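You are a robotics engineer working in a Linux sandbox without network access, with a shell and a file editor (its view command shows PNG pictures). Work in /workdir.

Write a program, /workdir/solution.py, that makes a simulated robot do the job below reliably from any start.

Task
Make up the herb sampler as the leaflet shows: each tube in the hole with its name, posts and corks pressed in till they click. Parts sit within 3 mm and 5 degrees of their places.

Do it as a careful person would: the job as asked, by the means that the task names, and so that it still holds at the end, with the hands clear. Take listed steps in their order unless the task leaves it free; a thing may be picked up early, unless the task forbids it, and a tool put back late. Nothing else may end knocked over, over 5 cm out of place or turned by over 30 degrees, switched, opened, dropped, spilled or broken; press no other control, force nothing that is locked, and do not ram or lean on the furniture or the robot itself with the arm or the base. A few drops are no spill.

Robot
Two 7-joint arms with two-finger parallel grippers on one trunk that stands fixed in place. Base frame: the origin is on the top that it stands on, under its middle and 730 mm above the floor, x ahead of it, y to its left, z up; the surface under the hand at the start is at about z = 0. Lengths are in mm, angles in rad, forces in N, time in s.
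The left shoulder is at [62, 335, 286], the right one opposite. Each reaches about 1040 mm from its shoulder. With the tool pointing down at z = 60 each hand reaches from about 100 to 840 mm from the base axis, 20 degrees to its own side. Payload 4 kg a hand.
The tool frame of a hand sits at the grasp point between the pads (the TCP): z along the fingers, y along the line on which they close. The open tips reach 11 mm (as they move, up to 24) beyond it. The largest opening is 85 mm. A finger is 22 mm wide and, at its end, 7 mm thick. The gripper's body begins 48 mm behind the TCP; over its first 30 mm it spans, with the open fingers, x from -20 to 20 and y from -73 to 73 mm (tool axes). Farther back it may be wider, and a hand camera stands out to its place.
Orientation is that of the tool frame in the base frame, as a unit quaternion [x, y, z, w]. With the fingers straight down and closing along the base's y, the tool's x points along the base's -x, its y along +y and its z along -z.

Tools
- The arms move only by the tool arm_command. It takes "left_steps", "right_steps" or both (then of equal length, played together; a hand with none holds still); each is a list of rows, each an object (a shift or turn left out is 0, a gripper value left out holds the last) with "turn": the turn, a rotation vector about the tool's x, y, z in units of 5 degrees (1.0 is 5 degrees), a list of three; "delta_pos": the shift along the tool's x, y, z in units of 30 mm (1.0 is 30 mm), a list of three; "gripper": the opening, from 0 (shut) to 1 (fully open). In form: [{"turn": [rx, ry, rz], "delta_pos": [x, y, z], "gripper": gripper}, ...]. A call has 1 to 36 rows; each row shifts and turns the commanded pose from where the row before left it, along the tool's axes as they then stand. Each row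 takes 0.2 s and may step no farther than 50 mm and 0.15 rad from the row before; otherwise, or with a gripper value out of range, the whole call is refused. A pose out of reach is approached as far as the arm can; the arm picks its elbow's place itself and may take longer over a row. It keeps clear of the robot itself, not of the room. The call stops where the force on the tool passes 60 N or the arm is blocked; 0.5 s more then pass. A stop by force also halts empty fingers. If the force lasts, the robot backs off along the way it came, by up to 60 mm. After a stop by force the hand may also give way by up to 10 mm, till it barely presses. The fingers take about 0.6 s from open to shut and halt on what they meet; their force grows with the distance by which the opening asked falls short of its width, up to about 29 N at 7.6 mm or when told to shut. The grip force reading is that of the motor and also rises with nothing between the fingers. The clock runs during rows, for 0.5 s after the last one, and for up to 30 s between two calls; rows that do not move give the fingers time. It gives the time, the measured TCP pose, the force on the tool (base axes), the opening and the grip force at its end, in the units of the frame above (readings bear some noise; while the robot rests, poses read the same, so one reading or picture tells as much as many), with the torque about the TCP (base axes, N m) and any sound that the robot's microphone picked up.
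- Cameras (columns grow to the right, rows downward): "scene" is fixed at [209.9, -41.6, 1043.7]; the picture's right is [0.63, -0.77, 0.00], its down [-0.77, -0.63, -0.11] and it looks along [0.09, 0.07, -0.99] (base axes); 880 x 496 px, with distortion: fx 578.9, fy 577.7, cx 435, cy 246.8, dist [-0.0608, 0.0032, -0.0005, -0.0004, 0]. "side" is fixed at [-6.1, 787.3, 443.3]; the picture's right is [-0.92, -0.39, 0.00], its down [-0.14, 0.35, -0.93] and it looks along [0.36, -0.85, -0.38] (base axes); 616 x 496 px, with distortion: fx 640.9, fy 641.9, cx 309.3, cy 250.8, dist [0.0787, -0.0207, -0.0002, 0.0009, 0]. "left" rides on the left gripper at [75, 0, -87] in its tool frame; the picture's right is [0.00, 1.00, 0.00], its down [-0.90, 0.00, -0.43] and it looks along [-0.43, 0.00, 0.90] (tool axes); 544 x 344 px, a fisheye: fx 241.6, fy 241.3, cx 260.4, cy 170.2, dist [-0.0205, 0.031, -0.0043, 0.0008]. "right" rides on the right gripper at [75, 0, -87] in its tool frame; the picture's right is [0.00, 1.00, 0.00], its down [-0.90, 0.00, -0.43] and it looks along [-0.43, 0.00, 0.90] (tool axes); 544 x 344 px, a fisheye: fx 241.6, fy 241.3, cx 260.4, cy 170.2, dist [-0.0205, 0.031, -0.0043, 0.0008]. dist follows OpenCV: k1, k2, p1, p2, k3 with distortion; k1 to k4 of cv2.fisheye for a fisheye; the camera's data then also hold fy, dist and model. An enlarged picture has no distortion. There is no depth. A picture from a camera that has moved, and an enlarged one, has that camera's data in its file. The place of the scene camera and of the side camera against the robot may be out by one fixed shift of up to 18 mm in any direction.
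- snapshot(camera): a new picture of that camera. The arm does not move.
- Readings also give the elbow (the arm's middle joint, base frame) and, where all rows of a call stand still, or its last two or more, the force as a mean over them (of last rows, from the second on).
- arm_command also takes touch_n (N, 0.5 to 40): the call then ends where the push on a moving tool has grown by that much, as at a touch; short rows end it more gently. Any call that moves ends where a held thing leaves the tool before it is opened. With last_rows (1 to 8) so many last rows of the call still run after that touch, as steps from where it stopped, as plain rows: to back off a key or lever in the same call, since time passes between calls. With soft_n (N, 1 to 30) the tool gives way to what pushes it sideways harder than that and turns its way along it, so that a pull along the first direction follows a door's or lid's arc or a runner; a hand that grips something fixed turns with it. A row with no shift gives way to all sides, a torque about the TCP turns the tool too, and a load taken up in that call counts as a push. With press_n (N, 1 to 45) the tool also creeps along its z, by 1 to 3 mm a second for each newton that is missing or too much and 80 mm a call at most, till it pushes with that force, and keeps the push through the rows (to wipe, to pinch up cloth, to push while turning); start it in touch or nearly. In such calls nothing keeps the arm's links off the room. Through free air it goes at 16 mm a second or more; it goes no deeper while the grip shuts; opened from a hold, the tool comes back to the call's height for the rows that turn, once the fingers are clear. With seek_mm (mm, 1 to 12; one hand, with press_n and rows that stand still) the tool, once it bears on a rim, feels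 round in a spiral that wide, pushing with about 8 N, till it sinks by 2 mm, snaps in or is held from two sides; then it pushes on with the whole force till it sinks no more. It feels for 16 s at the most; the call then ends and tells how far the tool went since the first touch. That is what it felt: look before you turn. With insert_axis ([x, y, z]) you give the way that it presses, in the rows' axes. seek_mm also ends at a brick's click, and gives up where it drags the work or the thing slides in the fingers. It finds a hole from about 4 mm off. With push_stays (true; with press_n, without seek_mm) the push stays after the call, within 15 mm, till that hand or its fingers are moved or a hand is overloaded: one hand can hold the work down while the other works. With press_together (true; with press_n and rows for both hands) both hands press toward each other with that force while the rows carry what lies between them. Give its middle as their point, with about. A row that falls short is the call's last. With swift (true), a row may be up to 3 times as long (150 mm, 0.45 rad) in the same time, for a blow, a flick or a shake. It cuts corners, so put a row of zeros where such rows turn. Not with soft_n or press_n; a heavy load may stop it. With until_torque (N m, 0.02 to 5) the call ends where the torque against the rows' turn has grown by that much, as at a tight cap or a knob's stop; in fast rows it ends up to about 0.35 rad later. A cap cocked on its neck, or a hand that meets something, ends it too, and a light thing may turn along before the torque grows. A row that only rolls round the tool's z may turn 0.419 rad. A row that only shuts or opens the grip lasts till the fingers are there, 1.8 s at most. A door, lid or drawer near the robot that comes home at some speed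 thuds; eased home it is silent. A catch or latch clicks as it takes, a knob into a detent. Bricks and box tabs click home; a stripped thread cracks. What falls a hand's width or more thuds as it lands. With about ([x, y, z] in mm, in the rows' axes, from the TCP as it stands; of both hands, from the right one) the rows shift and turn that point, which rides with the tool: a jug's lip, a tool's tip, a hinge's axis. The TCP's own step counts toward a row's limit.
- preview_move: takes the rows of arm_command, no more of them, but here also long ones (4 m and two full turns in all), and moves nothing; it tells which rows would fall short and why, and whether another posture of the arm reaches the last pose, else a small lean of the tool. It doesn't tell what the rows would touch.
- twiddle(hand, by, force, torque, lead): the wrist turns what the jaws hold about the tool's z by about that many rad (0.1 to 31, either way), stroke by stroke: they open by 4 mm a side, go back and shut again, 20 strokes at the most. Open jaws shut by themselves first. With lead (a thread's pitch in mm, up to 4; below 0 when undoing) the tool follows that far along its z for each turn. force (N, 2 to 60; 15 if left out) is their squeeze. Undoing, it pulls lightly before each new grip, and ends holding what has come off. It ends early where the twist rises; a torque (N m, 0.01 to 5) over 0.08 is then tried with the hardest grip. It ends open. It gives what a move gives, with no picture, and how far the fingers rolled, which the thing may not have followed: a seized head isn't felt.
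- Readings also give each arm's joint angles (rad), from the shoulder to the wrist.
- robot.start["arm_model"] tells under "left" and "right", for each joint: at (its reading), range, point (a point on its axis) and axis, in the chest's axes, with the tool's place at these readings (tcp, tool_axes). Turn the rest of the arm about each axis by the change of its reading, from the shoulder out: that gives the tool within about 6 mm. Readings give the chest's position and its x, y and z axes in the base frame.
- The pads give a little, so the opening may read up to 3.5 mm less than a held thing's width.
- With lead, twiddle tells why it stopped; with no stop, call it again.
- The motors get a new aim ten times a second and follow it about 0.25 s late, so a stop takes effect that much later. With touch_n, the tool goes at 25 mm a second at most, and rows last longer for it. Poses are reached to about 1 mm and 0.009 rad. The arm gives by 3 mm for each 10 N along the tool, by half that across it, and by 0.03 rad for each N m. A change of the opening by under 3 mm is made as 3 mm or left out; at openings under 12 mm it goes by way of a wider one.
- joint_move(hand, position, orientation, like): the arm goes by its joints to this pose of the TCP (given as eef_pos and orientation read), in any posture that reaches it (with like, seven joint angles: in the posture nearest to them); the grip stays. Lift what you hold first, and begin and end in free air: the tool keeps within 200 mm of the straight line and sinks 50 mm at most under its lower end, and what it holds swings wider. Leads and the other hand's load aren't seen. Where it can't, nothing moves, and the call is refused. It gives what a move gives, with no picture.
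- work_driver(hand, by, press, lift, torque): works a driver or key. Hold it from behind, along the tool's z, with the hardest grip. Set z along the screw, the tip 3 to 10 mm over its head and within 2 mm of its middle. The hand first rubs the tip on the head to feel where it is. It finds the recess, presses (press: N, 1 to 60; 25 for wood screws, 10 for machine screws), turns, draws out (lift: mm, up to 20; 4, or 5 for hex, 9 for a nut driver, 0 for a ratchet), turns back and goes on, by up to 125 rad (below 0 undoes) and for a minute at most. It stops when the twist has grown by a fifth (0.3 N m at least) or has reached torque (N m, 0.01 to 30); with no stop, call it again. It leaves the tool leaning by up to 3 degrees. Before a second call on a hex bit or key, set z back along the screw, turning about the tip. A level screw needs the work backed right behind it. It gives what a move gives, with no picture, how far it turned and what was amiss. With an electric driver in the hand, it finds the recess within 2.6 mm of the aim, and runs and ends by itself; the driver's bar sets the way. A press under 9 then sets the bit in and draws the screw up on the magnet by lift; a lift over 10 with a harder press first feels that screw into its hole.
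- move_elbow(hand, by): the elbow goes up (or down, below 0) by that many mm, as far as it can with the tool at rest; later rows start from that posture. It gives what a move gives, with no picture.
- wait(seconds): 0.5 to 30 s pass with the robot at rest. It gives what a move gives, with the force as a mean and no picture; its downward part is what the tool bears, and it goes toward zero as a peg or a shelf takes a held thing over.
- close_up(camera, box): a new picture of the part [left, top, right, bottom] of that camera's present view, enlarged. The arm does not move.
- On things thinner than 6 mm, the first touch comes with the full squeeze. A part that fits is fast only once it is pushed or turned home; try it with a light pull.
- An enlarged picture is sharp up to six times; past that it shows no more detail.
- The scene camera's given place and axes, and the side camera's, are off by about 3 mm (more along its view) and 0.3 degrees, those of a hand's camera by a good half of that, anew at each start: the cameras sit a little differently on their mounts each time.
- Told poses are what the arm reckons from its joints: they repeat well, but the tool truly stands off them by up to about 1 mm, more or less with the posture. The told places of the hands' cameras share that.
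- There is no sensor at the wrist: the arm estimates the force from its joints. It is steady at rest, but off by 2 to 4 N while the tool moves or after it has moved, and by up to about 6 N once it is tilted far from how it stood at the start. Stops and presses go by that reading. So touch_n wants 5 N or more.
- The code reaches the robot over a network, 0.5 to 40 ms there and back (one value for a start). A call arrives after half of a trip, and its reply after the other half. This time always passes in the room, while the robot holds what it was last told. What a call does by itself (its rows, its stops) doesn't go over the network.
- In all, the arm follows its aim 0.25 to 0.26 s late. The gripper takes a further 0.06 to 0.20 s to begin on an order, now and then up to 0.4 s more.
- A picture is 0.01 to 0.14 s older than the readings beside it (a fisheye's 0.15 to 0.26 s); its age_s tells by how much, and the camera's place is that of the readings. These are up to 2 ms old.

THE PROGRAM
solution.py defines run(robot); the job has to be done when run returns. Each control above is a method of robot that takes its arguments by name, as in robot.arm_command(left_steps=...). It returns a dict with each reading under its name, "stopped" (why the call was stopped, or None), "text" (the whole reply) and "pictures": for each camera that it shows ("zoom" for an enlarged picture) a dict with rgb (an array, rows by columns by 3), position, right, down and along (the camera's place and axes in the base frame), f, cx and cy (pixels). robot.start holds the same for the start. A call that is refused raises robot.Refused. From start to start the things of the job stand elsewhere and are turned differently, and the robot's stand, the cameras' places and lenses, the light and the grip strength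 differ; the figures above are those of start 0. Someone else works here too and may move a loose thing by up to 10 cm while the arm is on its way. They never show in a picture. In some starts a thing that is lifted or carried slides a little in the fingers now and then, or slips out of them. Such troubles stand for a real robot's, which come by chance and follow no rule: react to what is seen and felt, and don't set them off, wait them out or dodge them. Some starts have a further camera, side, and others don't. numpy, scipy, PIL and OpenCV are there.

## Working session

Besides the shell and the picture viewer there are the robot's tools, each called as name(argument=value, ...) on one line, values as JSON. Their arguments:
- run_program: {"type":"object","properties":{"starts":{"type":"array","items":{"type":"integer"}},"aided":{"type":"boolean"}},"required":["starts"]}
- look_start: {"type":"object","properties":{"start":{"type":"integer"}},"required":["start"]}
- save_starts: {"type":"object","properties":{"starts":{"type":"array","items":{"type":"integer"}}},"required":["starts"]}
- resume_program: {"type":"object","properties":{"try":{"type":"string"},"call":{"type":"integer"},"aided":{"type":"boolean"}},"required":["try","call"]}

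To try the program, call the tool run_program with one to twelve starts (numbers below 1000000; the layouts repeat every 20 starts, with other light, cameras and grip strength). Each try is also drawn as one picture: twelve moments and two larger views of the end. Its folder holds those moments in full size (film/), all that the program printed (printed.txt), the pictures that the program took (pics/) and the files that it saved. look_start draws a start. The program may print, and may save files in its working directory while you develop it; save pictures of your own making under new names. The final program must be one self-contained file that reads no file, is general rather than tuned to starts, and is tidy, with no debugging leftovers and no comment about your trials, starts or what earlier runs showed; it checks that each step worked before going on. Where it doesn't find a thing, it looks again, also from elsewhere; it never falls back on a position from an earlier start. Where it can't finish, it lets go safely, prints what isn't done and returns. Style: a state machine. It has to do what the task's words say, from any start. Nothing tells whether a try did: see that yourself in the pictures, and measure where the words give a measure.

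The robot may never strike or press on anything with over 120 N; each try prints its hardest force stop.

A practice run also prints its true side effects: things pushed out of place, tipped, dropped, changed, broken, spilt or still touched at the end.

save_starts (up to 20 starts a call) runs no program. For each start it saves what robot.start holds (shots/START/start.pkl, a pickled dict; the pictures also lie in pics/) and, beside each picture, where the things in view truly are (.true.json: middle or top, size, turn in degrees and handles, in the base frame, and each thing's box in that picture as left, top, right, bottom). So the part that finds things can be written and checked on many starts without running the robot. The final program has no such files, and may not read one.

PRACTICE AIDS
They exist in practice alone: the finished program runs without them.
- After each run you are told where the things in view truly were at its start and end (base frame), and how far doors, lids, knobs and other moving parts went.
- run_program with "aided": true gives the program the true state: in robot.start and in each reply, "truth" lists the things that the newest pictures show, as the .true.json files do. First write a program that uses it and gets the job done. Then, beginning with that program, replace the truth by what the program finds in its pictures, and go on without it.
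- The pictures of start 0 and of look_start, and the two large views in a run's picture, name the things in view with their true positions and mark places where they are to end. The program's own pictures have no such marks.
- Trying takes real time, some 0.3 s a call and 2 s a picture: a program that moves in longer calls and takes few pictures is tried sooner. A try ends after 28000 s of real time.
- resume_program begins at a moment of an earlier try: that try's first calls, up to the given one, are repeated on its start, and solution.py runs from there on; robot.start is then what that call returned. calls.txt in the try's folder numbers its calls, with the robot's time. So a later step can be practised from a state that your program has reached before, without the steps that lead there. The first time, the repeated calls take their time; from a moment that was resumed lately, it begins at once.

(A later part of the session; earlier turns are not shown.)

View /workdir/runs/040_start405/film.png

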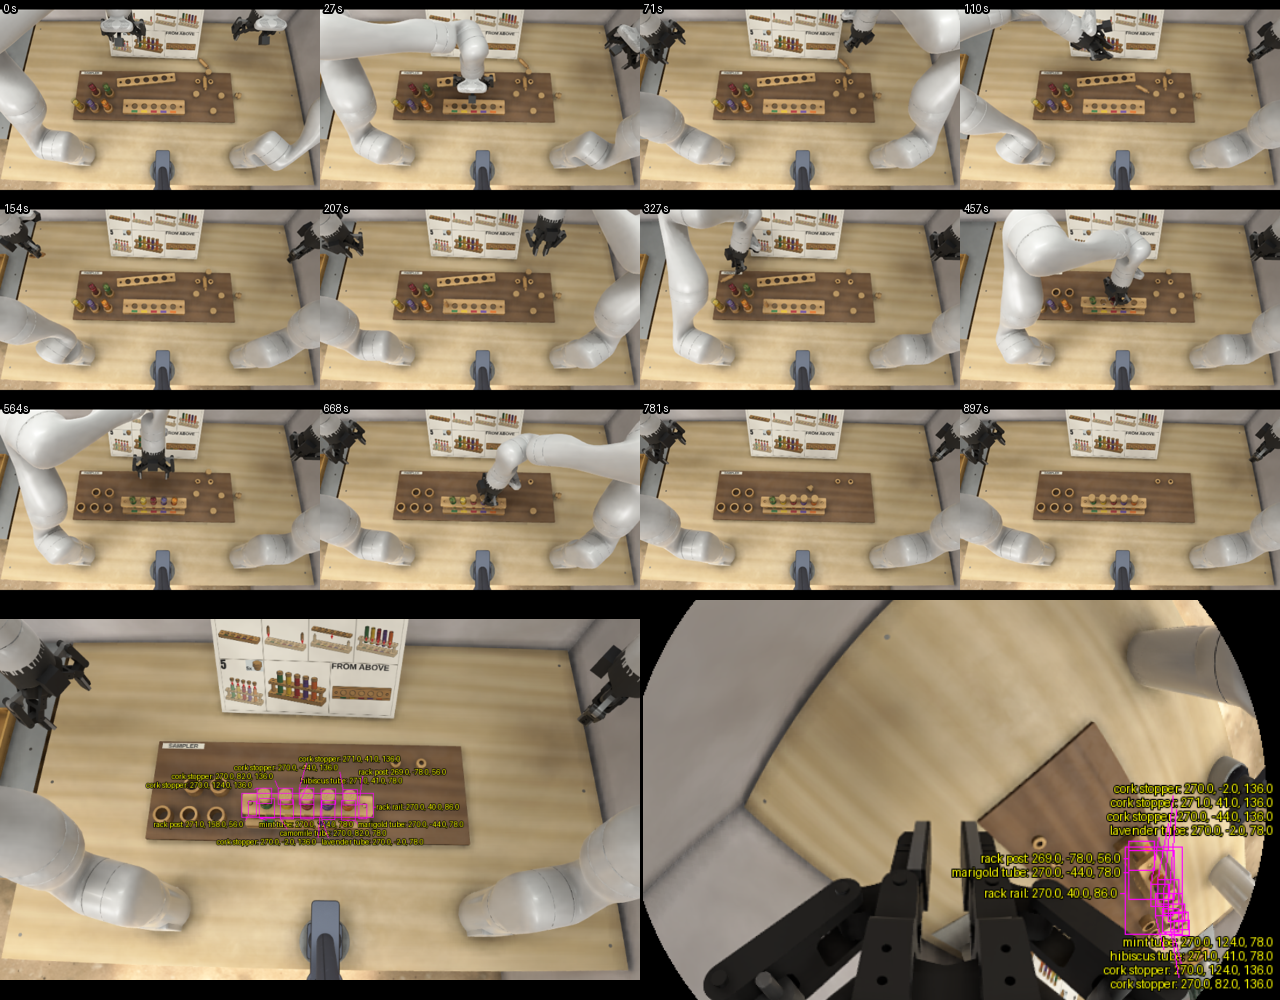

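```bash
cd /workdir; cat src/c_arm.py
```

```text
# ---------------------------------------------------------------- arms

FULL_OPENING = 85.0
ROW_SHIFT, ROW_TURN, MOST_ROWS = 45.0, 0.14, 36
HIGH_UP, LINK_RADIUS, ELBOW_RADIUS = 330.0, 80.0, 72.0


class Dropped(Trouble):
    """The held part has left the fingers."""

    def __init__(self, thing):
        super().__init__(f'a {thing.shape.name} slipped out of the fingers')
        self.thing = thing


def tool_axes(yaw, tilt=0.0):
    """The tool with its camera toward the heading yaw + 180 and its wrist leaning toward yaw."""
    return leaning(yaw, tilt) @ np.diag([-1.0, 1.0, -1.0])


def tool_angles(R):
    yaw = azimuth(R[:, 1]) - 90
    return yaw, np.degrees(np.arctan2(-R[:, 2] @ heading(yaw), -R[2, 2]))


def fingertip(opening):
    """How far the fingertips reach beyond the TCP."""
    return np.sqrt(57.15 ** 2 - (opening / 2 - 5.9) ** 2) - 32.85


def hand_balls(opening):
    """Fingers, body, camera and wrist as balls (x, y, z, radius) in the tool's axes."""
    y, tip = opening / 2, fingertip(opening)
    side = [(x, y + 3.5, tip - back, 3.5) for x in (-8.5, 0, 8.5) for back in (2.5, 9, 16, 23, 30)]
    for sign in (-1, 1):
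        side += [(11 * sign, y + 8, tip - 45, 9), (5 * sign, y + 23, tip - 52, 11),
                 (11 * sign, y / 2 + 10, tip / 2 - 61, 9)]
    side += [(0, y / 2 + 42, tip / 2 - 64, 15), (0, 55, -80, 17), (0, 20, -72, 24),
             (48, 24, -175, 33)]
    middle = [(81, 0, -100, 27), (55, 0, -125, 20)] + [(0, 0, -z, 48) for z in range(112, 320, 33)]
    return np.vstack([side, np.array(side) * [1, -1, 1, 1], middle])


def carried(balls, places, axes):
    """The balls for each of many tool poses."""
    centres = places[:, None] + balls[:, :3] @ axes.transpose(0, 2, 1)
    return np.dstack([centres, np.tile(balls[:, 3], (len(places), 1))])


def stacked(poses):
    return np.array([pose.p for pose in poses]), np.array([pose.R for pose in poses])


def in_steps(poses, step=ROW_SHIFT):
    """The way on from the first pose through the others, in steps that one row can take."""
    path = []
    for here, there in zip(poses, poses[1:]):
        turn, shift = rotation_vector(there.R @ here.R.T), there.p - here.p
        count = max(1, int(np.ceil(max(norm(shift) / step, norm(turn) / ROW_TURN))))
        path += [here.moved(k / count * shift, k / count * turn) for k in range(1, count + 1)]
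    return path


def plumb_line(start, end):
    """The poses after one pose on the way up or down to another."""
    count = int(np.ceil((norm(end.p - start.p) - 1) / 40))
    return [Pose(p, end.R) for p in np.linspace(start.p, end.p, count + 1)[1:]]


class Chain:
    """The joints of one arm."""
    UPPER, FORE, WRIST = 420.8, 314.4, 309.5

    def __init__(self, model, chest):
        self.model, self.chest, self.limits = model, chest, np.array(model['range'])
        points, axes, tool = self.forward(np.zeros(7))
        self.signs = np.sign(axes[:, 1:].sum(1))
        self.shoulder = np.r_[points[0, :2], points[1, 2]]
        self.stretched = tool.R

    def forward(self, joints):
        """A point on each joint's axis, these axes, and the tool's pose."""
        model, moved, points, axes = self.model, Pose(self.chest), [], []
        for angle, point, axis in zip(joints - model['at'], model['point'], model['axis']):
            points.append(moved.world(point))
            axes.append(moved.R @ axis)
            moved = moved @ Pose(point, rotation(angle * unit(axis))) @ Pose(-np.array(point))
        tool = moved @ Pose(model['tcp'], np.array(model['tool_axes']).T)
        return np.array(points), np.array(axes), tool

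    def elbows_along(self, joints, poses):
        """Where the elbow goes while the joints follow tool poses with the least motion."""
        points, axes, tool = self.forward(joints)
        elbows = []
        for pose in poses:
            slopes = np.c_[np.cross(axes, tool.p - points), axes].T
            gap = np.r_[pose.p - tool.p, rotation_vector(pose.R @ tool.R.T)]
            joints = joints + np.linalg.pinv(slopes) @ gap
            points, axes, tool = self.forward(joints)
            elbows.append(points[3])
        return np.array(elbows)

    def postures(self, places, axes):
        """For each tool pose the joint angles with the elbow at its highest, and that elbow."""
        wrists = places - self.WRIST * axes[:, :, 2]
        span, chord = norm(wrists - self.shoulder)[:, None], unit(wrists - self.shoulder)
        hinge = unit(np.cross(UP, chord))
        along = np.clip((span ** 2 + self.UPPER ** 2 - self.FORE ** 2) / (2 * span * self.UPPER),
                        -1, 1)
        upper = along * chord + np.sqrt(1 - along ** 2) * np.cross(chord, hinge)
        elbows = self.shoulder + self.UPPER * upper
        fore = unit(wrists - elbows)
        first, second = (np.stack([np.cross(hinge, z), hinge, z], -1) for z in (upper, fore))
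        shoulder = self.euler(first, (upper * chord)[:, :2].sum(1))
        bend = np.arccos(np.clip((upper * fore).sum(1), -1, 1))
        wrist = self.euler(second.swapaxes(1, 2) @ axes @ self.stretched.T, 1)
        return np.c_[shoulder, bend, wrist] * self.signs, elbows

    @staticmethod
    def euler(M, sense):
        """Turns about z, y and z again that make up M, the middle one of the given sense."""
        sign = np.where(sense < 0, -1, 1)
        return np.stack([np.arctan2(sign * M[..., 1, 2], sign * M[..., 0, 2]),
                         sign * np.arccos(np.clip(M[..., 2, 2], -1, 1)),
                         np.arctan2(sign * M[..., 2, 1], -sign * M[..., 2, 0])], -1)

    def leeway(self, joints):
        """How far postures are from the joints' ends and from the arm's dead points."""
        ends = np.minimum(joints - self.limits[:, 0], self.limits[:, 1] - joints).min(1)
        return np.min([ends, abs(joints[:, 3]) - 0.4, abs(joints[:, 5]) - 0.2], axis=0)

    def link_balls(self, elbows, places, axes):
        """The upper arm and the forearm as balls, for each of many tool poses."""
        share, wrists = np.linspace(0, 1, 5)[:, None, None], places - self.WRIST * axes[:, :, 2]
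        centres = np.vstack([elbows + 0.6 * share[1:] * (self.shoulder - elbows),
                             elbows + share * (wrists - elbows)]).swapaxes(0, 1)
        return np.dstack([centres, np.full(centres.shape[:2], LINK_RADIUS)])


class Room:
    """Where everything is, and what the arms have to keep clear of."""
    FAR_WALL, RIGHT_WALL = 410.0, 680.0     # from the board's middle
    MAST = np.array([(-0.19 * z, 0, z, 35 if z < 750 else 90) for z in range(50, 850, 90)])

    def __init__(self):
        self.things, self.arms, self.board, self.base = [], [], None, None
        self.clicked = False

    def all(self, shape):
        return [thing for thing in self.things if thing.shape is shape]

    def rivals(self, shape):
        """The things in whose place a part of a shape can't be."""
        return [thing for thing in self.things if (shape, thing.shape) != (TUBE, CUP)]

    def rack(self):
        return [self.base] + [thing for thing in self.things if thing.seat is not None]

    def move_rack(self, pose):
        level = Pose([*pose.p[:2], self.base.pose.p[2]], leaning(azimuth(pose.R[:, 0])))
        for thing in self.rack()[1:]:
            thing.pose = level @ self.base.pose.inverse() @ thing.pose
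        self.base.pose = level

    def seat(self, shape, number):
        """Where a part is to end."""
        x, z = SEATS[shape][number]
        return self.base.pose @ Pose([x, 0, z])

    def free_seats(self, shape, but=None):
        taken = {thing.seat for thing in self.all(shape) if thing is not but}
        numbers = [number for number in range(len(SEATS[shape])) if number not in taken]
        if shape is CORK:
            return [tube.seat for tube in self.all(TUBE) if tube.done and tube.seat in numbers]
        return numbers

    def inside(self, points):
        """How far points lie within the board's edges, seen from above."""
        return (BOARD.half - abs(self.board.pose.local(points)))[..., :2].min(-1)

    def clearance(self, balls, skip=()):
        """The least gap between each set of balls and the loose things, 40 mm at most."""
        centres, radii = balls[..., :3], balls[..., 3]
        gaps = np.full(radii.shape, 40.0)
        for thing in self.things:
            if thing not in skip:
                near = norm(centres - thing.pose.p) - radii < thing.shape.size + 40
                gaps[near] = np.minimum(gaps[near], thing.distance(centres[near]) - radii[near])
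        return gaps.min(-1)

    def fixed_clearance(self, balls, arm):
        """The same for the table, the board, the walls, the mast and the other arm."""
        centres = balls[..., :3]
        gaps = centres[..., 2]
        if self.board:
            x, y, _ = np.moveaxis(self.board.pose.local(centres), -1, 0)
            gaps = np.min([gaps, self.board.distance(centres), x + self.RIGHT_WALL,
                           y + self.FAR_WALL], axis=0)
        for ball in np.vstack([self.MAST] + [a.bulk for a in self.arms if a is not arm]):
            gaps = np.minimum(gaps, norm(centres - ball[:3]) - ball[3])
        return (gaps - balls[..., 3]).min(-1)


class Arm:
    """One arm with its gripper and camera."""

    def __init__(self, robot, name, room):
        self.robot, self.name, self.room = robot, name, room
        self.chain = Chain(robot.start['arm_model'][name], robot.start['chest position'])
        self.load = None        # the held part, its pose in the tool's axes
        self.load_width = 0.0
        self.shunned = []       # tool poses that did not work
        self.read(robot.start)
        self.stay()
        self.lens = robot.start['pictures'][name]
        self.lens_pose = self.pose
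        self.mount_error = Pose()
        self.rest = np.array([380, np.copysign(460, self.chain.shoulder[1]), 300])

    def read(self, reply):
        def value(key):
            return np.array(reply[f'{self.name}_{key}'], float)
        self.pose = Pose(value('eef_pos'), Rotation.from_quat(value('orientation')).as_matrix())
        self.joints, self.elbow = value('joint angles'), value('elbow')
        self.opening = float(value('gripper_width'))
        self.room.clicked |= any(text.startswith('heard') and ('snap' in text or 'click' in text)
                                 for text in reply.get('text', '').splitlines())

    def balls(self, pose=None):
        return carried(hand_balls(self.opening), *stacked([pose or self.pose]))[0]

    def stay(self):
        """Note the room that the arm takes up while the other one works."""
        spine = self.pose.world([(0, 0, -z) for z in (30, 130, 220, Chain.WRIST)])
        self.bulk = np.vstack([np.c_[spine, [95, 115, 80, 70]],
                               self.chain.link_balls(self.elbow[None], *stacked([self.pose]))[0]])

    # -- moving

    def check(self, reply):
        """Take in the reply to a move; tells why the move was stopped, if it was."""
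        self.read(reply)
        stopped = reply['stopped'] or ''
        if self.load and ('left the tool' in stopped or self.opening < self.load_width - 5):
            lost, self.load = self.load, None
            raise Dropped(lost.at(self.pose @ lost.pose))
        if 'passed its limit' in stopped or 'blocked' in stopped:
            raise Trouble(f'the {self.name} arm ran into something')
        return stopped

    def command(self, rows, **options):
        return self.check(self.robot.arm_command(**{f'{self.name}_steps': rows}, **options))

    def rows(self, path):
        return [{'delta_pos': (here.local(there.p) / 30).tolist(),
                 'turn': (np.degrees(rotation_vector(here.R.T @ there.R)) / 5).tolist()}
                for here, there in zip([self.pose] + path, path)]

    def elbow_fits(self, elbows):
        return self.room.fixed_clearance(np.c_[elbows, [ELBOW_RADIUS] * len(elbows)][:, None],
                                         self) > 0

    def checked_rows(self, poses, step):
        """The rows through poses, unless they lead down and bring the elbow to a wall."""
        path = in_steps([self.pose, *poses], step)
        if path[-1].p[2] < self.pose.p[2] - 5 and not self.elbow_fits(
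                self.chain.elbows_along(self.joints, path)).all():
            self.shunned.append(path[-1])
            raise Trouble(f'there is no room for the {self.name} elbow')
        return self.rows(path)

    def move(self, *poses, opening=None):
        """Straight from pose to pose, through free air."""
        rows = self.checked_rows(poses, ROW_SHIFT)
        if opening is not None:
            rows[0]['gripper'] = opening / FULL_OPENING
        for first in range(0, len(rows), MOST_ROWS):
            stopped = self.command(rows[first:first + MOST_ROWS])
            if stopped:
                raise Trouble(f'the {self.name} arm stopped: {stopped}')
        if self.pose.apart(poses[-1])[0] > 3:
            self.command(self.rows(in_steps([self.pose, poses[-1]]))[:MOST_ROWS])

    def rise(self, height):
        self.move(self.pose.moved(height * UP))

    def feel(self, goal, force, step):
        """Slowly toward a pose; tells whether the tool met something on the way."""
        step = max(step, norm(goal.p - self.pose.p) / (MOST_ROWS - 1))
        return bool(self.command(self.checked_rows([goal], step), touch_n=force))

    def push(self, goal, force):
        """Down to a pose and on against what is there, till the push has grown to a force.
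        Returns how far above the pose the tool ends."""
        self.feel(goal.moved(-(3 + 0.45 * force) * UP), force, 1.4)
        return self.pose.p[2] - goal.p[2]

    def grip(self, opening):
        self.command([{'gripper': opening / FULL_OPENING}])

    def posture_at(self, pose):
        return self.chain.postures(*stacked([pose]))[0][0]

    def swing(self, goal):
        """To a pose by the joints, into the posture that the plans count on."""
        try:
            self.check(self.robot.joint_move(
                hand=self.name, position=goal.p.tolist(), like=self.posture_at(goal).tolist(),
                orientation=Rotation.from_matrix(goal.R).as_quat().tolist()))
        except self.robot.Refused:
            return False
        return True

    def follow(self, path, opening=None):
        """Along closely spaced poses. Left to itself the elbow drifts aside, so the arm stops
        to raise it again. Tells whether it got to the end."""
        while path:
            places, axes = stacked([self.pose] + path)
            tops = self.chain.postures(places, axes)[1]
            if norm(tops[0] - self.elbow) > 50:
                by = tops[0, 2] - self.elbow[2] + 40
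                self.check(self.robot.move_elbow(hand=self.name, by=by))
            elbows = self.chain.elbows_along(self.joints, path)
            fits = self.elbow_fits(elbows)
            if not fits[0]:
                return False
            count = max(1, np.argmin(np.r_[fits & (norm(elbows - tops[1:]) < 100), False]))
            self.move(*path[:count], opening=opening)
            if not self.is_at(path[count - 1], 4):
                return False
            path = path[count:]
        return True

    def glide(self, goal, opening):
        """Up or down, level over whatever is in the way, and down; tells whether it got there."""
        for across in itertools.islice(self.paths(goal, max(opening or 0, self.opening)), 4):
            if self.can_follow(across + [goal]):
                if (self.follow(plumb_line(self.pose, across[0])) and
                        self.follow(across[1:], opening)):
                    self.follow(plumb_line(across[-1], goal))
                break
        return self.is_at(goal)

    def travel(self, goal, opening=None):
        if not (self.glide(goal, opening) or self.detour(goal) and self.glide(goal, opening)):
            self.shunned.append(goal)
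            raise Trouble(f'the {self.name} arm did not get to {goal.p.round()}')

    def park(self):
        """Out of the way of the other arm and of the scene camera."""
        self.untwist()
        if norm(self.pose.p - self.rest) > 40:
            self.travel(self.pick_yaw(self.rest))
            self.untwist()
        self.stay()

    def untwist(self):
        """Past a dead point the arm can come into a mirrored posture: swing it back."""
        if abs(self.posture_at(self.pose) - self.joints).max() > 1.8:
            self.detour(self.pick_yaw(self.rest))

    def is_at(self, goal, slack=1):
        gap, angle = self.pose.apart(goal)
        return gap < 5 * slack and angle < 3 * slack

    def can_follow(self, path):
        rows = self.rows(in_steps([self.pose] + path))
        try:
            reply = self.robot.preview_move(**{f'{self.name}_steps': rows[:MOST_ROWS]})
        except self.robot.Refused:
            return False
        return 'would fall short' not in reply['text']

    def detour(self, goal):
        """High up, then by the joints to above the goal; tells whether it got there."""
        start, above = (Pose([*pose.p[:2], max(pose.p[2], HIGH_UP)], pose.R)
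                        for pose in (self.pose, goal))
        self.move(start)
        if self.swing(above):
            return True
        self.move(Pose(start.p, tool_axes(tool_angles(start.R)[0])))
        upright = Pose(above.p, tool_axes(tool_angles(goal.R)[0]))
        return self.swing(upright) or self.swing(self.pick_yaw(self.rest)) and self.swing(upright)

    # -- planning

    def paths(self, goal, opening):
        """Clear level ways to above a pose, those that dip below the hand last."""
        (yaw, tilt), (end_yaw, end_tilt) = tool_angles(self.pose.R), tool_angles(goal.R)
        short = wrap(end_yaw - yaw)
        level = max(self.pose.p[2], goal.p[2])
        heights = np.r_[level:max(level, HIGH_UP) + 1:25, level - 40:goal.p[2]:-40]
        for height, (turn, upright) in itertools.product(
                heights, ((short, False), (short, True), (short - np.copysign(360, short), True))):
            first = np.r_[self.pose.p[:2], height, yaw, tilt]
            last = np.r_[goal.p[:2], height, yaw + turn, end_tilt]
            stops = [first] + [np.r_[end[:4], 0] for end in (first, last) if upright] + [last]
            steps = [first]
            for a, b in zip(stops, stops[1:]):
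                count = 1 + int(max(norm(b[:3] - a[:3]) / 42, norm(b[3:] - a[3:]) / 7.5))
                steps += list(np.linspace(a, b, count + 1)[1:])
            across = [Pose(step[:3], tool_axes(*step[3:])) for step in steps]
            if self.is_clear(across, goal, opening):
                yield across

    def is_clear(self, across, goal, opening):
        up, down = plumb_line(self.pose, across[0]), plumb_line(across[-1], goal)
        between = [Pose((a.p + b.p) / 2, a.R) for a, b in zip(across, across[1:])]
        places, axes = stacked(up + across + down)
        joints, elbows = self.chain.postures(places, axes)
        joints[:, 6] = np.unwrap(np.r_[self.joints[6], joints[:, 6]])[1:]
        leeway, lean = self.chain.leeway(joints), joints[:, 1] * self.chain.signs[1]
        if (leeway.min() < min(leeway[0] - 0.02, 0.03) or leeway[-1] < 0 or
                lean.min() < min(lean[len(up)], lean[-1], 0) - 0.25):
            return False
        hand = hand_balls(opening)
        links = self.chain.link_balls(elbows, places, axes)
        balls = np.hstack([carried(hand, places, axes), links])
        if min(self.room.clearance(balls).min(), self.room.fixed_clearance(balls, self).min()) < 0:
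            return False
        balls = carried(np.vstack([hand, self.load.balls()]) if self.load else hand,
                        *stacked(across + between))
        return min(self.room.clearance(balls).min(),
                   self.room.fixed_clearance(balls, self).min()) > 14

    def costs(self, poses, opening, skip=(), back=None, lowest=0, least_gap=1.5):
        """How awkward each tool pose is, infinite where it can't be taken. The hand comes in
        along its fingers from a distance back, or else from above."""
        places, axes = stacked(poses)
        entries = places + (50 * UP if back is None else -back * axes[:, :, 2])
        stages = places, entries, entries * [1, 1, 0] + self.rest * UP
        joints, elbows = zip(*(self.chain.postures(stage, axes) for stage in stages))
        leeway = np.minimum(*map(self.chain.leeway, joints[:2]))
        ok = (leeway > 0.1) & (np.ptp([posture[:, 6] for posture in joints], axis=0) < 2)
        costs = np.full(len(poses), np.inf)
        if ok.any():
            links = np.hstack([self.chain.link_balls(elbow, stage, axes)[ok]
                               for elbow, stage in zip(elbows, stages)])
            *hand, overhead = (carried(hand_balls(opening), stage[ok], axes[ok])
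                               for stage in (0.6 * places + 0.4 * entries, *stages))
            gap = self.room.clearance(np.hstack(hand + [links]), skip)
            berth = self.room.fixed_clearance(np.hstack([links, overhead]), self)
            free = (gap > least_gap) & (berth > 20)
            free &= self.room.fixed_clearance(np.hstack(hand), self) > lowest
            costs[ok] = np.where(free, 3 * ramp(1 - gap / 12) + 10 * ramp(1 - berth / 90), np.inf)
        for pose in self.shunned:
            costs += 10 * (norm(places - pose.p) < 120) * (axes[:, :, 2] @ pose.axis > 0.93)
        across = -np.sign(self.rest[1]) * (places[:, 1] - 0.6 * Chain.WRIST * axes[:, 1, 2])
        backward = np.maximum(0.25 - joints[0][:, 1] * self.chain.signs[1], 0)
        return costs + 15 * ramp(0.5 - leeway) + 1.2 * ramp(across / 100) + 4 * backward

    def effort(self, poses):
        """How far the joints have to go to each pose."""
        return norm(self.chain.postures(*stacked(poses))[0] - self.joints)

    def pick_yaw(self, place):
        """The handiest upright tool pose at a place."""
        poses = [Pose(place, tool_axes(yaw)) for yaw in range(0, 360, 15)]
        return poses[np.argmin(self.costs(poses, self.opening) + 0.2 * self.effort(poses))]

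    # -- looking

    def look(self, things=(), margin=10.0):
        """An enlarged picture of things and of margin mm around them, or else the whole view."""
        self.read(self.robot.wait(seconds=0.5))
        lens = View(self.lens, self.pose @ self.lens_pose.inverse())
        if len(things):
            points = np.vstack([thing.outline(lens.pose.p, 5)[0] for thing in things])
            picture = enlarged(self.robot, self.name, lens, points, margin)
        else:
            picture = self.robot.snapshot(camera=self.name)['pictures'][self.name]
        balls = self.balls()
        return View(picture, self.pose @ self.mount_error @ self.pose.inverse(),
                    balls[norm(balls[:, :3] - lens.pose.p) > 45])
```

```bash
cd /workdir; ls runs/040_start405; head -c 1500 runs/040_start405/calls.txt; echo; grep -n -i -E "short|block|reach" runs/040_start405/calls.txt | head; grep -n -i -E "short|block|reach" runs/040_start401/calls.txt | head
```

```text
calls.txt
film
film.png
pics
printed.txt
solution.py
1 0.1 s preview_move
2 1.0 s move_elbow
3 1.7 s arm_command
4 2.6 s move_elbow
5 5.4 s arm_command
6 5.5 s preview_move
7 7.9 s move_elbow
8 8.7 s arm_command
9 9.6 s move_elbow
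10 11.9 s arm_command
11 12.0 s snapshot
12 13.9 s snapshot
13 14.0 s close_up
14 14.0 s close_up
15 14.1 s close_up
16 14.1 s close_up
17 14.2 s close_up
18 14.2 s close_up
19 14.3 s close_up
20 14.3 s close_up
21 14.4 s close_up
22 14.4 s close_up
23 14.5 s close_up
24 14.5 s close_up
25 14.6 s close_up
26 14.6 s close_up
27 14.7 s close_up
28 14.7 s close_up
29 20.8 s preview_move
30 23.7 s arm_command
31 24.5 s move_elbow
32 25.7 s arm_command
33 26.7 s wait
34 26.7 s close_up
35 26.9 s preview_move
36 28.1 s move_elbow
37 31.7 s arm_command
38 32.8 s wait
39 32.8 s close_up
40 33.0 s preview_move
41 36.1 s arm_command
42 37.1 s wait
43 37.1 s close_up
44 38.3 s wait
45 38.3 s snapshot
46 39.4 s wait
47 39.4 s close_up
48 39.5 s preview_move
49 40.6 s arm_command
50 44.1 s arm_command
51 44.1 s preview_move
52 47.8 s arm_command
53 49.1 s move_elbow
54 49.9 s arm_command
55 51.0 s move_elbow
56 52.2 s arm_command
57 53.2 s wait
58 53.2 s close_up
59 53.4 s preview_move
60 54.2 s move_elbow
61 58.1 s arm_command
62 59.1 s wait
63 59.1 s close_up
64 59.3 s preview_move
65 62.4 s arm_command
66 63.5 s wait
67 63.5 s close_up
68 64.6 s wait
69 64.7 s snapshot
70 65.7 s wait
71 65.8 s close_up
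72 67.8 s preview_move
73 70.7 s arm_command
74 71.8 s arm_command
75 72.8 s wait
76 72.9 s close_up
77 74.5 s
```

run_program(starts=[410,411,412,413,414,415,416,417,418,419])

```text
start 410: the program ran to its end; ended at 605 s after 556 calls; force stops 0; side effects: none; picture: runs/041_start410/film.png
truly, at the start (base frame, mm): rack rail middle [390.0, 40.0, 16.0], turned -90.0 degrees; mint tube middle [330.0, 240.0, 68.0], turned -120.0 degrees; camomile tube middle [260.0, 360.0, 68.0], turned -105.0 degrees; hibiscus tube middle [330.0, 300.0, 68.0], turned -90.0 degrees; lavender tube middle [260.0, 300.0, 68.0], turned -75.0 degrees; marigold tube middle [260.0, 240.0, 68.0], turned -60.0 degrees; rack post middle [339.0, 33.0, 19.0], turned -142.0 degrees; rack post middle [310.0, -237.0, 19.0], turned 131.0 degrees; cork stopper middle [310.0, -309.0, 23.0], turned -130.0 degrees; cork stopper middle [265.0, -149.0, 23.0], turned 118.0 degrees; cork stopper middle [255.0, -280.0, 23.0], turned -90.0 degrees; cork stopper middle [335.0, -157.0, 23.0], turned 38.0 degrees; cork stopper middle [402.0, -334.0, 13.0], turned -176.0 degrees; sampler board middle [330.0, 40.0, 19.0], turned -90.0 degrees; herb sampler leaflet middle [602.0, -8.0, 133.0], turned -89.0 degrees; rack base middle [270.0, 40.0, 21.0], turned -90.0 degrees
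truly, at the end (base frame, mm): rack rail middle [271.0, 40.0, 86.0], turned -90.0 degrees; mint tube middle [271.0, 124.0, 78.0], turned -151.0 degrees; camomile tube middle [270.0, 82.0, 78.0], turned 150.0 degrees; hibiscus tube middle [270.0, 41.0, 78.0], turned -135.0 degrees; lavender tube middle [271.0, -1.0, 78.0], turned -150.0 degrees; marigold tube middle [271.0, -44.0, 78.0], turned 15.0 degrees; rack post middle [270.0, -78.0, 56.0], turned -33.0 degrees; rack post middle [270.0, 158.0, 56.0], turned -71.0 degrees; cork stopper middle [270.0, 40.0, 136.0], turned 171.0 degrees; cork stopper middle [271.0, -1.0, 136.0], turned 149.0 degrees; cork stopper middle [270.0, 82.0, 136.0], turned -179.0 degrees; cork stopper middle [271.0, -44.0, 136.0], turned 70.0 degrees; cork stopper middle [271.0, 124.0, 136.0], turned -35.0 degrees

start 411: the program ran to its end; ended at 796 s after 699 calls; force stops 0; side effects: none; picture: runs/041_start411/film.png
truly, at the start (base frame, mm): rack rail middle [416.0, 19.0, 16.0], turned 99.0 degrees; mint tube middle [330.0, 140.0, 68.0], turned -120.0 degrees; camomile tube middle [260.0, 260.0, 68.0], turned -105.0 degrees; hibiscus tube middle [330.0, 200.0, 68.0], turned -90.0 degrees; lavender tube middle [260.0, 200.0, 68.0], turned -75.0 degrees; marigold tube middle [260.0, 140.0, 68.0], turned -60.0 degrees; rack post middle [472.0, -268.0, 9.0], turned -20.0 degrees; rack post middle [285.0, -340.0, 19.0], turned 156.0 degrees; cork stopper middle [267.0, -253.0, 23.0], turned 158.0 degrees; cork stopper middle [378.0, -390.0, 23.0], turned 125.0 degrees; cork stopper middle [378.0, -318.0, 23.0], turned -59.0 degrees; cork stopper middle [466.0, -171.0, 13.0], turned -107.0 degrees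; cork stopper middle [318.0, -394.0, 23.0], turned 147.0 degrees; herb sampler leaflet middle [585.0, -60.0, 133.0], turned -90.0 degrees; sampler board middle [330.0, -60.0, 19.0], turned -90.0 degrees; rack base middle [270.0, -60.0, 21.0], turned -90.0 degrees
truly, at the end (base frame, mm): rack rail middle [270.0, -59.0, 86.0], turned 90.0 degrees; mint tube middle [270.0, 25.0, 78.0], turned -106.0 degrees; camomile tube middle [271.0, -17.0, 78.0], turned -31.0 degrees; hibiscus tube middle [271.0, -59.0, 78.0], turned 15.0 degrees; lavender tube middle [270.0, -102.0, 78.0], turned 30.0 degrees; marigold tube middle [269.0, -143.0, 78.0], turned 59.0 degrees; rack post middle [269.0, -177.0, 56.0], turned -140.0 degrees; rack post middle [271.0, 59.0, 56.0], turned -43.0 degrees; cork stopper middle [270.0, 25.0, 136.0], turned 127.0 degrees; cork stopper middle [269.0, -143.0, 136.0], turned -147.0 degrees; cork stopper middle [270.0, -102.0, 136.0], turned 1.0 degrees; cork stopper middle [271.0, -17.0, 136.0], turned 71.0 degrees; cork stopper middle [271.0, -59.0, 136.0], turned -138.0 degrees

start 412: the program ran to its end; ended at 961 s after 867 calls; force stops 0; side effects: none; picture: runs/041_start412/film.png
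truly, at the start (base frame, mm): rack rail middle [390.0, -60.0, 16.0], turned -90.0 degrees; mint tube middle [330.0, 140.0, 68.0], turned -120.0 degrees; camomile tube middle [260.0, 260.0, 68.0], turned -105.0 degrees; hibiscus tube middle [330.0, 200.0, 68.0], turned -90.0 degrees; lavender tube middle [260.0, 200.0, 68.0], turned -75.0 degrees; marigold tube middle [260.0, 140.0, 68.0], turned -60.0 degrees; rack post middle [372.0, -224.0, 19.0], turned -171.0 degrees; rack post middle [250.0, -350.0, 19.0], turned 159.0 degrees; cork stopper middle [500.0, -395.0, 13.0], turned -89.0 degrees; cork stopper middle [277.0, -225.0, 23.0], turned -165.0 degrees; cork stopper middle [392.0, -415.0, 23.0], turned 10.0 degrees; cork stopper middle [320.0, -260.0, 23.0], turned -90.0 degrees; cork stopper middle [335.0, -347.0, 23.0], turned 94.0 degrees; herb sampler leaflet middle [602.0, -119.0, 133.0], turned -92.0 degrees; sampler board middle [330.0, -60.0, 19.0], turned -90.0 degrees; rack base middle [270.0, -60.0, 21.0], turned -90.0 degrees
truly, at the end (base frame, mm): rack rail middle [270.0, -61.0, 86.0], turned -89.0 degrees; mint tube middle [268.0, 24.0, 78.0], turned -120.0 degrees; camomile tube middle [269.0, -18.0, 78.0], turned -30.0 degrees; hibiscus tube middle [270.0, -60.0, 78.0], turned -14.0 degrees; lavender tube middle [270.0, -102.0, 78.0], turned 31.0 degrees; marigold tube middle [270.0, -144.0, 78.0], turned 46.0 degrees; rack post middle [271.0, -178.0, 56.0], turned -99.0 degrees; rack post middle [268.0, 58.0, 56.0], turned -76.0 degrees; cork stopper middle [269.0, -18.0, 136.0], turned -55.0 degrees; cork stopper middle [268.0, 23.0, 136.0], turned 179.0 degrees; cork stopper middle [270.0, -144.0, 136.0], turned 70.0 degrees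; cork stopper middle [270.0, -60.0, 136.0], turned -44.0 degrees; cork stopper middle [270.0, -102.0, 136.0], turned 155.0 degrees
approach: the post is not where it was
carry: the left arm did not get to [287.  53. 149.]
carry: the left arm did not get to [280.  43. 149.]

start 413: the program ran to its end; ended at 788 s after 710 calls; force stops 0; side effects: none; picture: runs/041_start413/film.png
truly, at the start (base frame, mm): rack rail middle [407.0, 188.0, 16.0], turned -98.0 degrees; mint tube middle [330.0, 290.0, 68.0], turned -120.0 degrees; camomile tube middle [260.0, 410.0, 68.0], turned -105.0 degrees; hibiscus tube middle [330.0, 350.0, 68.0], turned -90.0 degrees; lavender tube middle [260.0, 350.0, 68.0], turned -75.0 degrees; marigold tube middle [260.0, 290.0, 68.0], turned -60.0 degrees; rack post middle [386.0, -132.0, 19.0], turned -136.0 degrees; rack post middle [267.0, -323.0, 9.0], turned 89.0 degrees; cork stopper middle [325.0, -164.0, 23.0], turned 95.0 degrees; cork stopper middle [446.0, -221.0, 23.0], turned -40.0 degrees; cork stopper middle [336.0, -288.0, 14.0], turned 180.0 degrees; cork stopper middle [335.0, -50.0, 23.0], turned 2.0 degrees; cork stopper middle [302.0, -116.0, 23.0], turned 168.0 degrees; herb sampler leaflet middle [576.0, 36.0, 133.0], turned -94.0 degrees; sampler board middle [330.0, 90.0, 19.0], turned -90.0 degrees; rack base middle [270.0, 90.0, 21.0], turned -90.0 degrees
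truly, at the end (base frame, mm): rack rail middle [270.0, 91.0, 86.0], turned -90.0 degrees; mint tube middle [268.0, 175.0, 78.0], turned -150.0 degrees; camomile tube middle [269.0, 133.0, 78.0], turned 150.0 degrees; hibiscus tube middle [269.0, 90.0, 78.0], turned -120.0 degrees; lavender tube middle [270.0, 48.0, 78.0], turned -165.0 degrees; marigold tube middle [270.0, 7.0, 78.0], turned -60.0 degrees; rack post middle [269.0, 209.0, 56.0], turned 43.0 degrees; rack post middle [270.0, -27.0, 56.0], turned -32.0 degrees; cork stopper middle [269.0, 133.0, 136.0], turned 21.0 degrees; cork stopper middle [270.0, 48.0, 136.0], turned -101.0 degrees; cork stopper middle [268.0, 175.0, 136.0], turned -113.0 degrees; cork stopper middle [270.0, 7.0, 136.0], turned 48.0 degrees; cork stopper middle [269.0, 90.0, 136.0], turned 109.0 degrees
grasp: the fingers did not get hold of the post

start 414: the program ran to its end; ended at 737 s after 648 calls; force stops 0; side effects: none; picture: runs/041_start414/film.png
truly, at the start (base frame, mm): rack rail middle [390.0, 40.0, 16.0], turned -90.0 degrees; mint tube middle [330.0, 240.0, 68.0], turned -120.0 degrees; camomile tube middle [260.0, 360.0, 68.0], turned -105.0 degrees; hibiscus tube middle [330.0, 300.0, 68.0], turned -90.0 degrees; lavender tube middle [260.0, 300.0, 68.0], turned -75.0 degrees; marigold tube middle [260.0, 240.0, 68.0], turned -60.0 degrees; rack post middle [341.0, -59.0, 19.0], turned 153.0 degrees; rack post middle [363.0, -200.0, 19.0], turned 157.0 degrees; cork stopper middle [409.0, -293.0, 23.0], turned 25.0 degrees; cork stopper middle [338.0, -300.0, 23.0], turned -108.0 degrees; cork stopper middle [273.0, -237.0, 23.0], turned -75.0 degrees; cork stopper middle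 [448.0, -1.0, 23.0], turned -65.0 degrees; cork stopper middle [286.0, -160.0, 23.0], turned -166.0 degrees; sampler board middle [330.0, 40.0, 19.0], turned -90.0 degrees; herb sampler leaflet middle [606.0, -15.0, 133.0], turned -94.0 degrees; rack base middle [270.0, 40.0, 21.0], turned -90.0 degrees
truly, at the end (base frame, mm): rack rail middle [270.0, 41.0, 86.0], turned -90.0 degrees; mint tube middle [269.0, 125.0, 78.0], turned -150.0 degrees; camomile tube middle [269.0, 82.0, 78.0], turned 150.0 degrees; hibiscus tube middle [270.0, 41.0, 78.0], turned -120.0 degrees; lavender tube middle [270.0, -2.0, 78.0], turned -150.0 degrees; marigold tube middle [270.0, -44.0, 78.0], turned 18.0 degrees; rack post middle [269.0, 159.0, 56.0], turned -50.0 degrees; rack post middle [270.0, -77.0, 56.0], turned -40.0 degrees; cork stopper middle [270.0, -44.0, 136.0], turned 115.0 degrees; cork stopper middle [270.0, 41.0, 136.0], turned 162.0 degrees; cork stopper middle [269.0, 125.0, 136.0], turned -165.0 degrees; cork stopper middle [270.0, -1.0, 136.0], turned -125.0 degrees; cork stopper middle [269.0, 82.0, 136.0], turned 59.0 degrees

start 415: the program ran to its end; ended at 697 s after 616 calls; force stops 0; side effects: none; picture: runs/041_start415/film.png
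truly, at the start (base frame, mm): rack rail middle [448.0, 213.0, 16.0], turned 87.0 degrees; mint tube middle [330.0, 290.0, 68.0], turned -120.0 degrees; camomile tube middle [260.0, 410.0, 68.0], turned -105.0 degrees; hibiscus tube middle [330.0, 350.0, 68.0], turned -90.0 degrees; lavender tube middle [260.0, 350.0, 68.0], turned -75.0 degrees; marigold tube middle [260.0, 290.0, 68.0], turned -60.0 degrees; rack post middle [496.0, -86.0, 9.0], turned 162.0 degrees; rack post middle [357.0, -258.0, 19.0], turned 170.0 degrees; cork stopper middle [385.0, -144.0, 23.0], turned -3.0 degrees; cork stopper middle [405.0, -241.0, 23.0], turned -27.0 degrees; cork stopper middle [298.0, -103.0, 23.0], turned -37.0 degrees; cork stopper middle [344.0, -34.0, 23.0], turned 138.0 degrees; cork stopper middle [326.0, -208.0, 23.0], turned 21.0 degrees; herb sampler leaflet middle [615.0, 76.0, 133.0], turned -86.0 degrees; sampler board middle [330.0, 90.0, 19.0], turned -90.0 degrees; rack base middle [270.0, 90.0, 21.0], turned -90.0 degrees
truly, at the end (base frame, mm): rack rail middle [271.0, 90.0, 86.0], turned 90.0 degrees; mint tube middle [271.0, 173.0, 78.0], turned -136.0 degrees; camomile tube middle [271.0, 132.0, 78.0], turned 148.0 degrees; hibiscus tube middle [271.0, 91.0, 78.0], turned -135.0 degrees; lavender tube middle [270.0, 48.0, 78.0], turned -150.0 degrees; marigold tube middle [271.0, 6.0, 78.0], turned -60.0 degrees; rack post middle [270.0, -28.0, 56.0], turned 18.0 degrees; rack post middle [271.0, 208.0, 56.0], turned -86.0 degrees; cork stopper middle [271.0, 173.0, 136.0], turned -168.0 degrees; cork stopper middle [270.0, 48.0, 136.0], turned -132.0 degrees; cork stopper middle [271.0, 90.0, 136.0], turned -78.0 degrees; cork stopper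 middle [271.0, 6.0, 136.0], turned 167.0 degrees; cork stopper middle [271.0, 132.0, 136.0], turned -68.0 degrees

start 416: the program ran to its end; ended at 778 s after 681 calls; force stops 0; side effects: none; picture: runs/041_start416/film.png
truly, at the start (base frame, mm): rack rail middle [340.0, 40.0, 16.0], turned -90.0 degrees; mint tube middle [280.0, 240.0, 68.0], turned -120.0 degrees; camomile tube middle [210.0, 360.0, 68.0], turned -105.0 degrees; hibiscus tube middle [280.0, 300.0, 68.0], turned -90.0 degrees; lavender tube middle [210.0, 300.0, 68.0], turned -75.0 degrees; marigold tube middle [210.0, 240.0, 68.0], turned -60.0 degrees; rack post middle [333.0, -118.0, 19.0], turned 123.0 degrees; rack post middle [287.0, -258.0, 19.0], turned -105.0 degrees; cork stopper middle [370.0, -206.0, 23.0], turned -106.0 degrees; cork stopper middle [415.0, -258.0, 13.0], turned 78.0 degrees; cork stopper middle [218.0, -282.0, 23.0], turned -90.0 degrees; cork stopper middle [414.0, -131.0, 13.0], turned -100.0 degrees; cork stopper middle [339.0, -315.0, 23.0], turned 3.0 degrees; herb sampler leaflet middle [570.0, 8.0, 133.0], turned -89.0 degrees; sampler board middle [280.0, 40.0, 19.0], turned -90.0 degrees; rack base middle [220.0, 40.0, 21.0], turned -90.0 degrees
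truly, at the end (base frame, mm): rack rail middle [221.0, 42.0, 86.0], turned -90.0 degrees; mint tube middle [220.0, 125.0, 78.0], turned -149.0 degrees; camomile tube middle [221.0, 84.0, 78.0], turned 151.0 degrees; hibiscus tube middle [220.0, 42.0, 78.0], turned -134.0 degrees; lavender tube middle [220.0, 0.0, 78.0], turned -60.0 degrees; marigold tube middle [220.0, -42.0, 78.0], turned 28.0 degrees; rack post middle [220.0, 160.0, 56.0], turned -71.0 degrees; rack post middle [220.0, -76.0, 56.0], turned 12.0 degrees; cork stopper middle [220.0, -42.0, 136.0], turned -77.0 degrees; cork stopper middle [221.0, 84.0, 136.0], turned 72.0 degrees; cork stopper middle [220.0, 125.0, 136.0], turned 117.0 degrees; cork stopper middle [220.0, 0.0, 136.0], turned 47.0 degrees; cork stopper middle [220.0, 42.0, 136.0], turned -56.0 degrees

start 417: the program ran to its end; ended at 848 s after 739 calls; force stops 0; side effects: none; picture: runs/041_start417/film.png
truly, at the start (base frame, mm): rack rail middle [307.0, 74.0, 16.0], turned -90.0 degrees; mint tube middle [280.0, 240.0, 68.0], turned -120.0 degrees; camomile tube middle [210.0, 360.0, 68.0], turned -105.0 degrees; hibiscus tube middle [280.0, 300.0, 68.0], turned -90.0 degrees; lavender tube middle [210.0, 300.0, 68.0], turned -75.0 degrees; marigold tube middle [210.0, 240.0, 68.0], turned -60.0 degrees; rack post middle [323.0, -138.0, 19.0], turned 93.0 degrees; rack post middle [359.0, -267.0, 19.0], turned 129.0 degrees; cork stopper middle [391.0, -208.0, 23.0], turned -17.0 degrees; cork stopper middle [306.0, -285.0, 23.0], turned 151.0 degrees; cork stopper middle [205.0, -280.0, 23.0], turned -90.0 degrees; cork stopper middle [410.0, -129.0, 13.0], turned -101.0 degrees;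 cork stopper middle [241.0, -231.0, 23.0], turned -135.0 degrees; herb sampler leaflet middle [568.0, 35.0, 133.0], turned -90.0 degrees; sampler board middle [280.0, 40.0, 19.0], turned -90.0 degrees; rack base middle [220.0, 40.0, 21.0], turned -90.0 degrees
truly, at the end (base frame, mm): rack rail middle [221.0, 41.0, 86.0], turned -90.0 degrees; mint tube middle [222.0, 125.0, 78.0], turned -150.0 degrees; camomile tube middle [222.0, 84.0, 78.0], turned 150.0 degrees; hibiscus tube middle [221.0, 42.0, 78.0], turned -124.0 degrees; lavender tube middle [221.0, 0.0, 78.0], turned -60.0 degrees; marigold tube middle [221.0, -43.0, 78.0], turned 29.0 degrees; rack post middle [220.0, -76.0, 56.0], turned 40.0 degrees; rack post middle [221.0, 160.0, 56.0], turned 23.0 degrees; cork stopper middle [221.0, 42.0, 136.0], turned -108.0 degrees; cork stopper middle [221.0, 0.0, 136.0], turned 76.0 degrees; cork stopper middle [222.0, 125.0, 136.0], turned 150.0 degrees; cork stopper middle [221.0, -43.0, 136.0], turned 4.0 degrees; cork stopper middle [222.0, 84.0, 136.0], turned 120.0 degrees

start 418: the program ran to its end; ended at 770 s after 678 calls; force stops 0; side effects: none; picture: runs/041_start418/film.png
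truly, at the start (base frame, mm): rack rail middle [412.0, 258.0, 16.0], turned 97.0 degrees; mint tube middle [330.0, 290.0, 68.0], turned -120.0 degrees; camomile tube middle [260.0, 410.0, 68.0], turned -105.0 degrees; hibiscus tube middle [330.0, 350.0, 68.0], turned -90.0 degrees; lavender tube middle [260.0, 350.0, 68.0], turned -75.0 degrees; marigold tube middle [260.0, 290.0, 68.0], turned -60.0 degrees; rack post middle [366.0, -2.0, 19.0], turned 133.0 degrees; rack post middle [439.0, -253.0, 19.0], turned -156.0 degrees; cork stopper middle [399.0, -146.0, 23.0], turned -172.0 degrees; cork stopper middle [255.0, -170.0, 23.0], turned -90.0 degrees; cork stopper middle [288.0, -226.0, 23.0], turned 134.0 degrees; cork stopper middle [440.0, -85.0, 23.0], turned 40.0 degrees; cork stopper middle [302.0, -102.0, 23.0], turned -85.0 degrees; rack base middle [270.0, 90.0, 21.0], turned -90.0 degrees; sampler board middle [330.0, 90.0, 19.0], turned -90.0 degrees; herb sampler leaflet middle [629.0, 38.0, 133.0], turned -90.0 degrees
truly, at the end (base frame, mm): rack rail middle [270.0, 91.0, 86.0], turned 89.0 degrees; mint tube middle [271.0, 175.0, 78.0], turned -150.0 degrees; camomile tube middle [271.0, 133.0, 78.0], turned 149.0 degrees; hibiscus tube middle [270.0, 91.0, 78.0], turned -121.0 degrees; lavender tube middle [270.0, 49.0, 78.0], turned -168.0 degrees; marigold tube middle [269.0, 8.0, 78.0], turned -46.0 degrees; rack post middle [271.0, 209.0, 56.0], turned -13.0 degrees; rack post middle [269.0, -27.0, 56.0], turned 78.0 degrees; cork stopper middle [270.0, 91.0, 136.0], turned 23.0 degrees; cork stopper middle [271.0, 133.0, 136.0], turned 150.0 degrees; cork stopper middle [271.0, 175.0, 136.0], turned 29.0 degrees; cork stopper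 middle [269.0, 8.0, 136.0], turned 70.0 degrees; cork stopper middle [270.0, 49.0, 136.0], turned 125.0 degrees
carry: a post slipped out of the fingers

start 419: the program ran to its end; ended at 880 s after 743 calls; force stops 0; side effects: none; picture: runs/041_start419/film.png
truly, at the start (base frame, mm): rack rail middle [390.0, 40.0, 16.0], turned -90.0 degrees; mint tube middle [330.0, 240.0, 68.0], turned -120.0 degrees; camomile tube middle [260.0, 360.0, 68.0], turned -105.0 degrees; hibiscus tube middle [330.0, 300.0, 68.0], turned -90.0 degrees; lavender tube middle [260.0, 300.0, 68.0], turned -75.0 degrees; marigold tube middle [260.0, 240.0, 68.0], turned -60.0 degrees; rack post middle [312.0, -129.0, 19.0], turned 143.0 degrees; rack post middle [428.0, -313.0, 19.0], turned 164.0 degrees; cork stopper middle [356.0, -293.0, 23.0], turned -72.0 degrees; cork stopper middle [425.0, -259.0, 23.0], turned 180.0 degrees; cork stopper middle [271.0, -316.0, 23.0], turned -115.0 degrees; cork stopper middle [471.0, -80.0, 13.0], turned 94.0 degrees; cork stopper middle [332.0, -184.0, 23.0], turned -131.0 degrees; herb sampler leaflet middle [593.0, 93.0, 133.0], turned -91.0 degrees; sampler board middle [330.0, 40.0, 19.0], turned -90.0 degrees; rack base middle [270.0, 40.0, 21.0], turned -90.0 degrees
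truly, at the end (base frame, mm): rack rail middle [270.0, 39.0, 86.0], turned -90.0 degrees; mint tube middle [270.0, 124.0, 78.0], turned -151.0 degrees; camomile tube middle [270.0, 82.0, 78.0], turned 149.0 degrees; hibiscus tube middle [271.0, 39.0, 78.0], turned -136.0 degrees; lavender tube middle [271.0, -2.0, 78.0], turned -147.0 degrees; marigold tube middle [270.0, -44.0, 78.0], turned 15.0 degrees; rack post middle [270.0, 158.0, 56.0], turned -69.0 degrees; rack post middle [270.0, -78.0, 56.0], turned 131.0 degrees; cork stopper middle [271.0, -2.0, 136.0], turned -162.0 degrees; cork stopper middle [270.0, -44.0, 136.0], turned -106.0 degrees; cork stopper middle [270.0, 82.0, 136.0], turned 170.0 degrees; cork stopper middle [270.0, 124.0, 136.0], turned -109.0 degrees; cork stopper middle [271.0, 39.0, 136.0], turned 124.0 degrees
```

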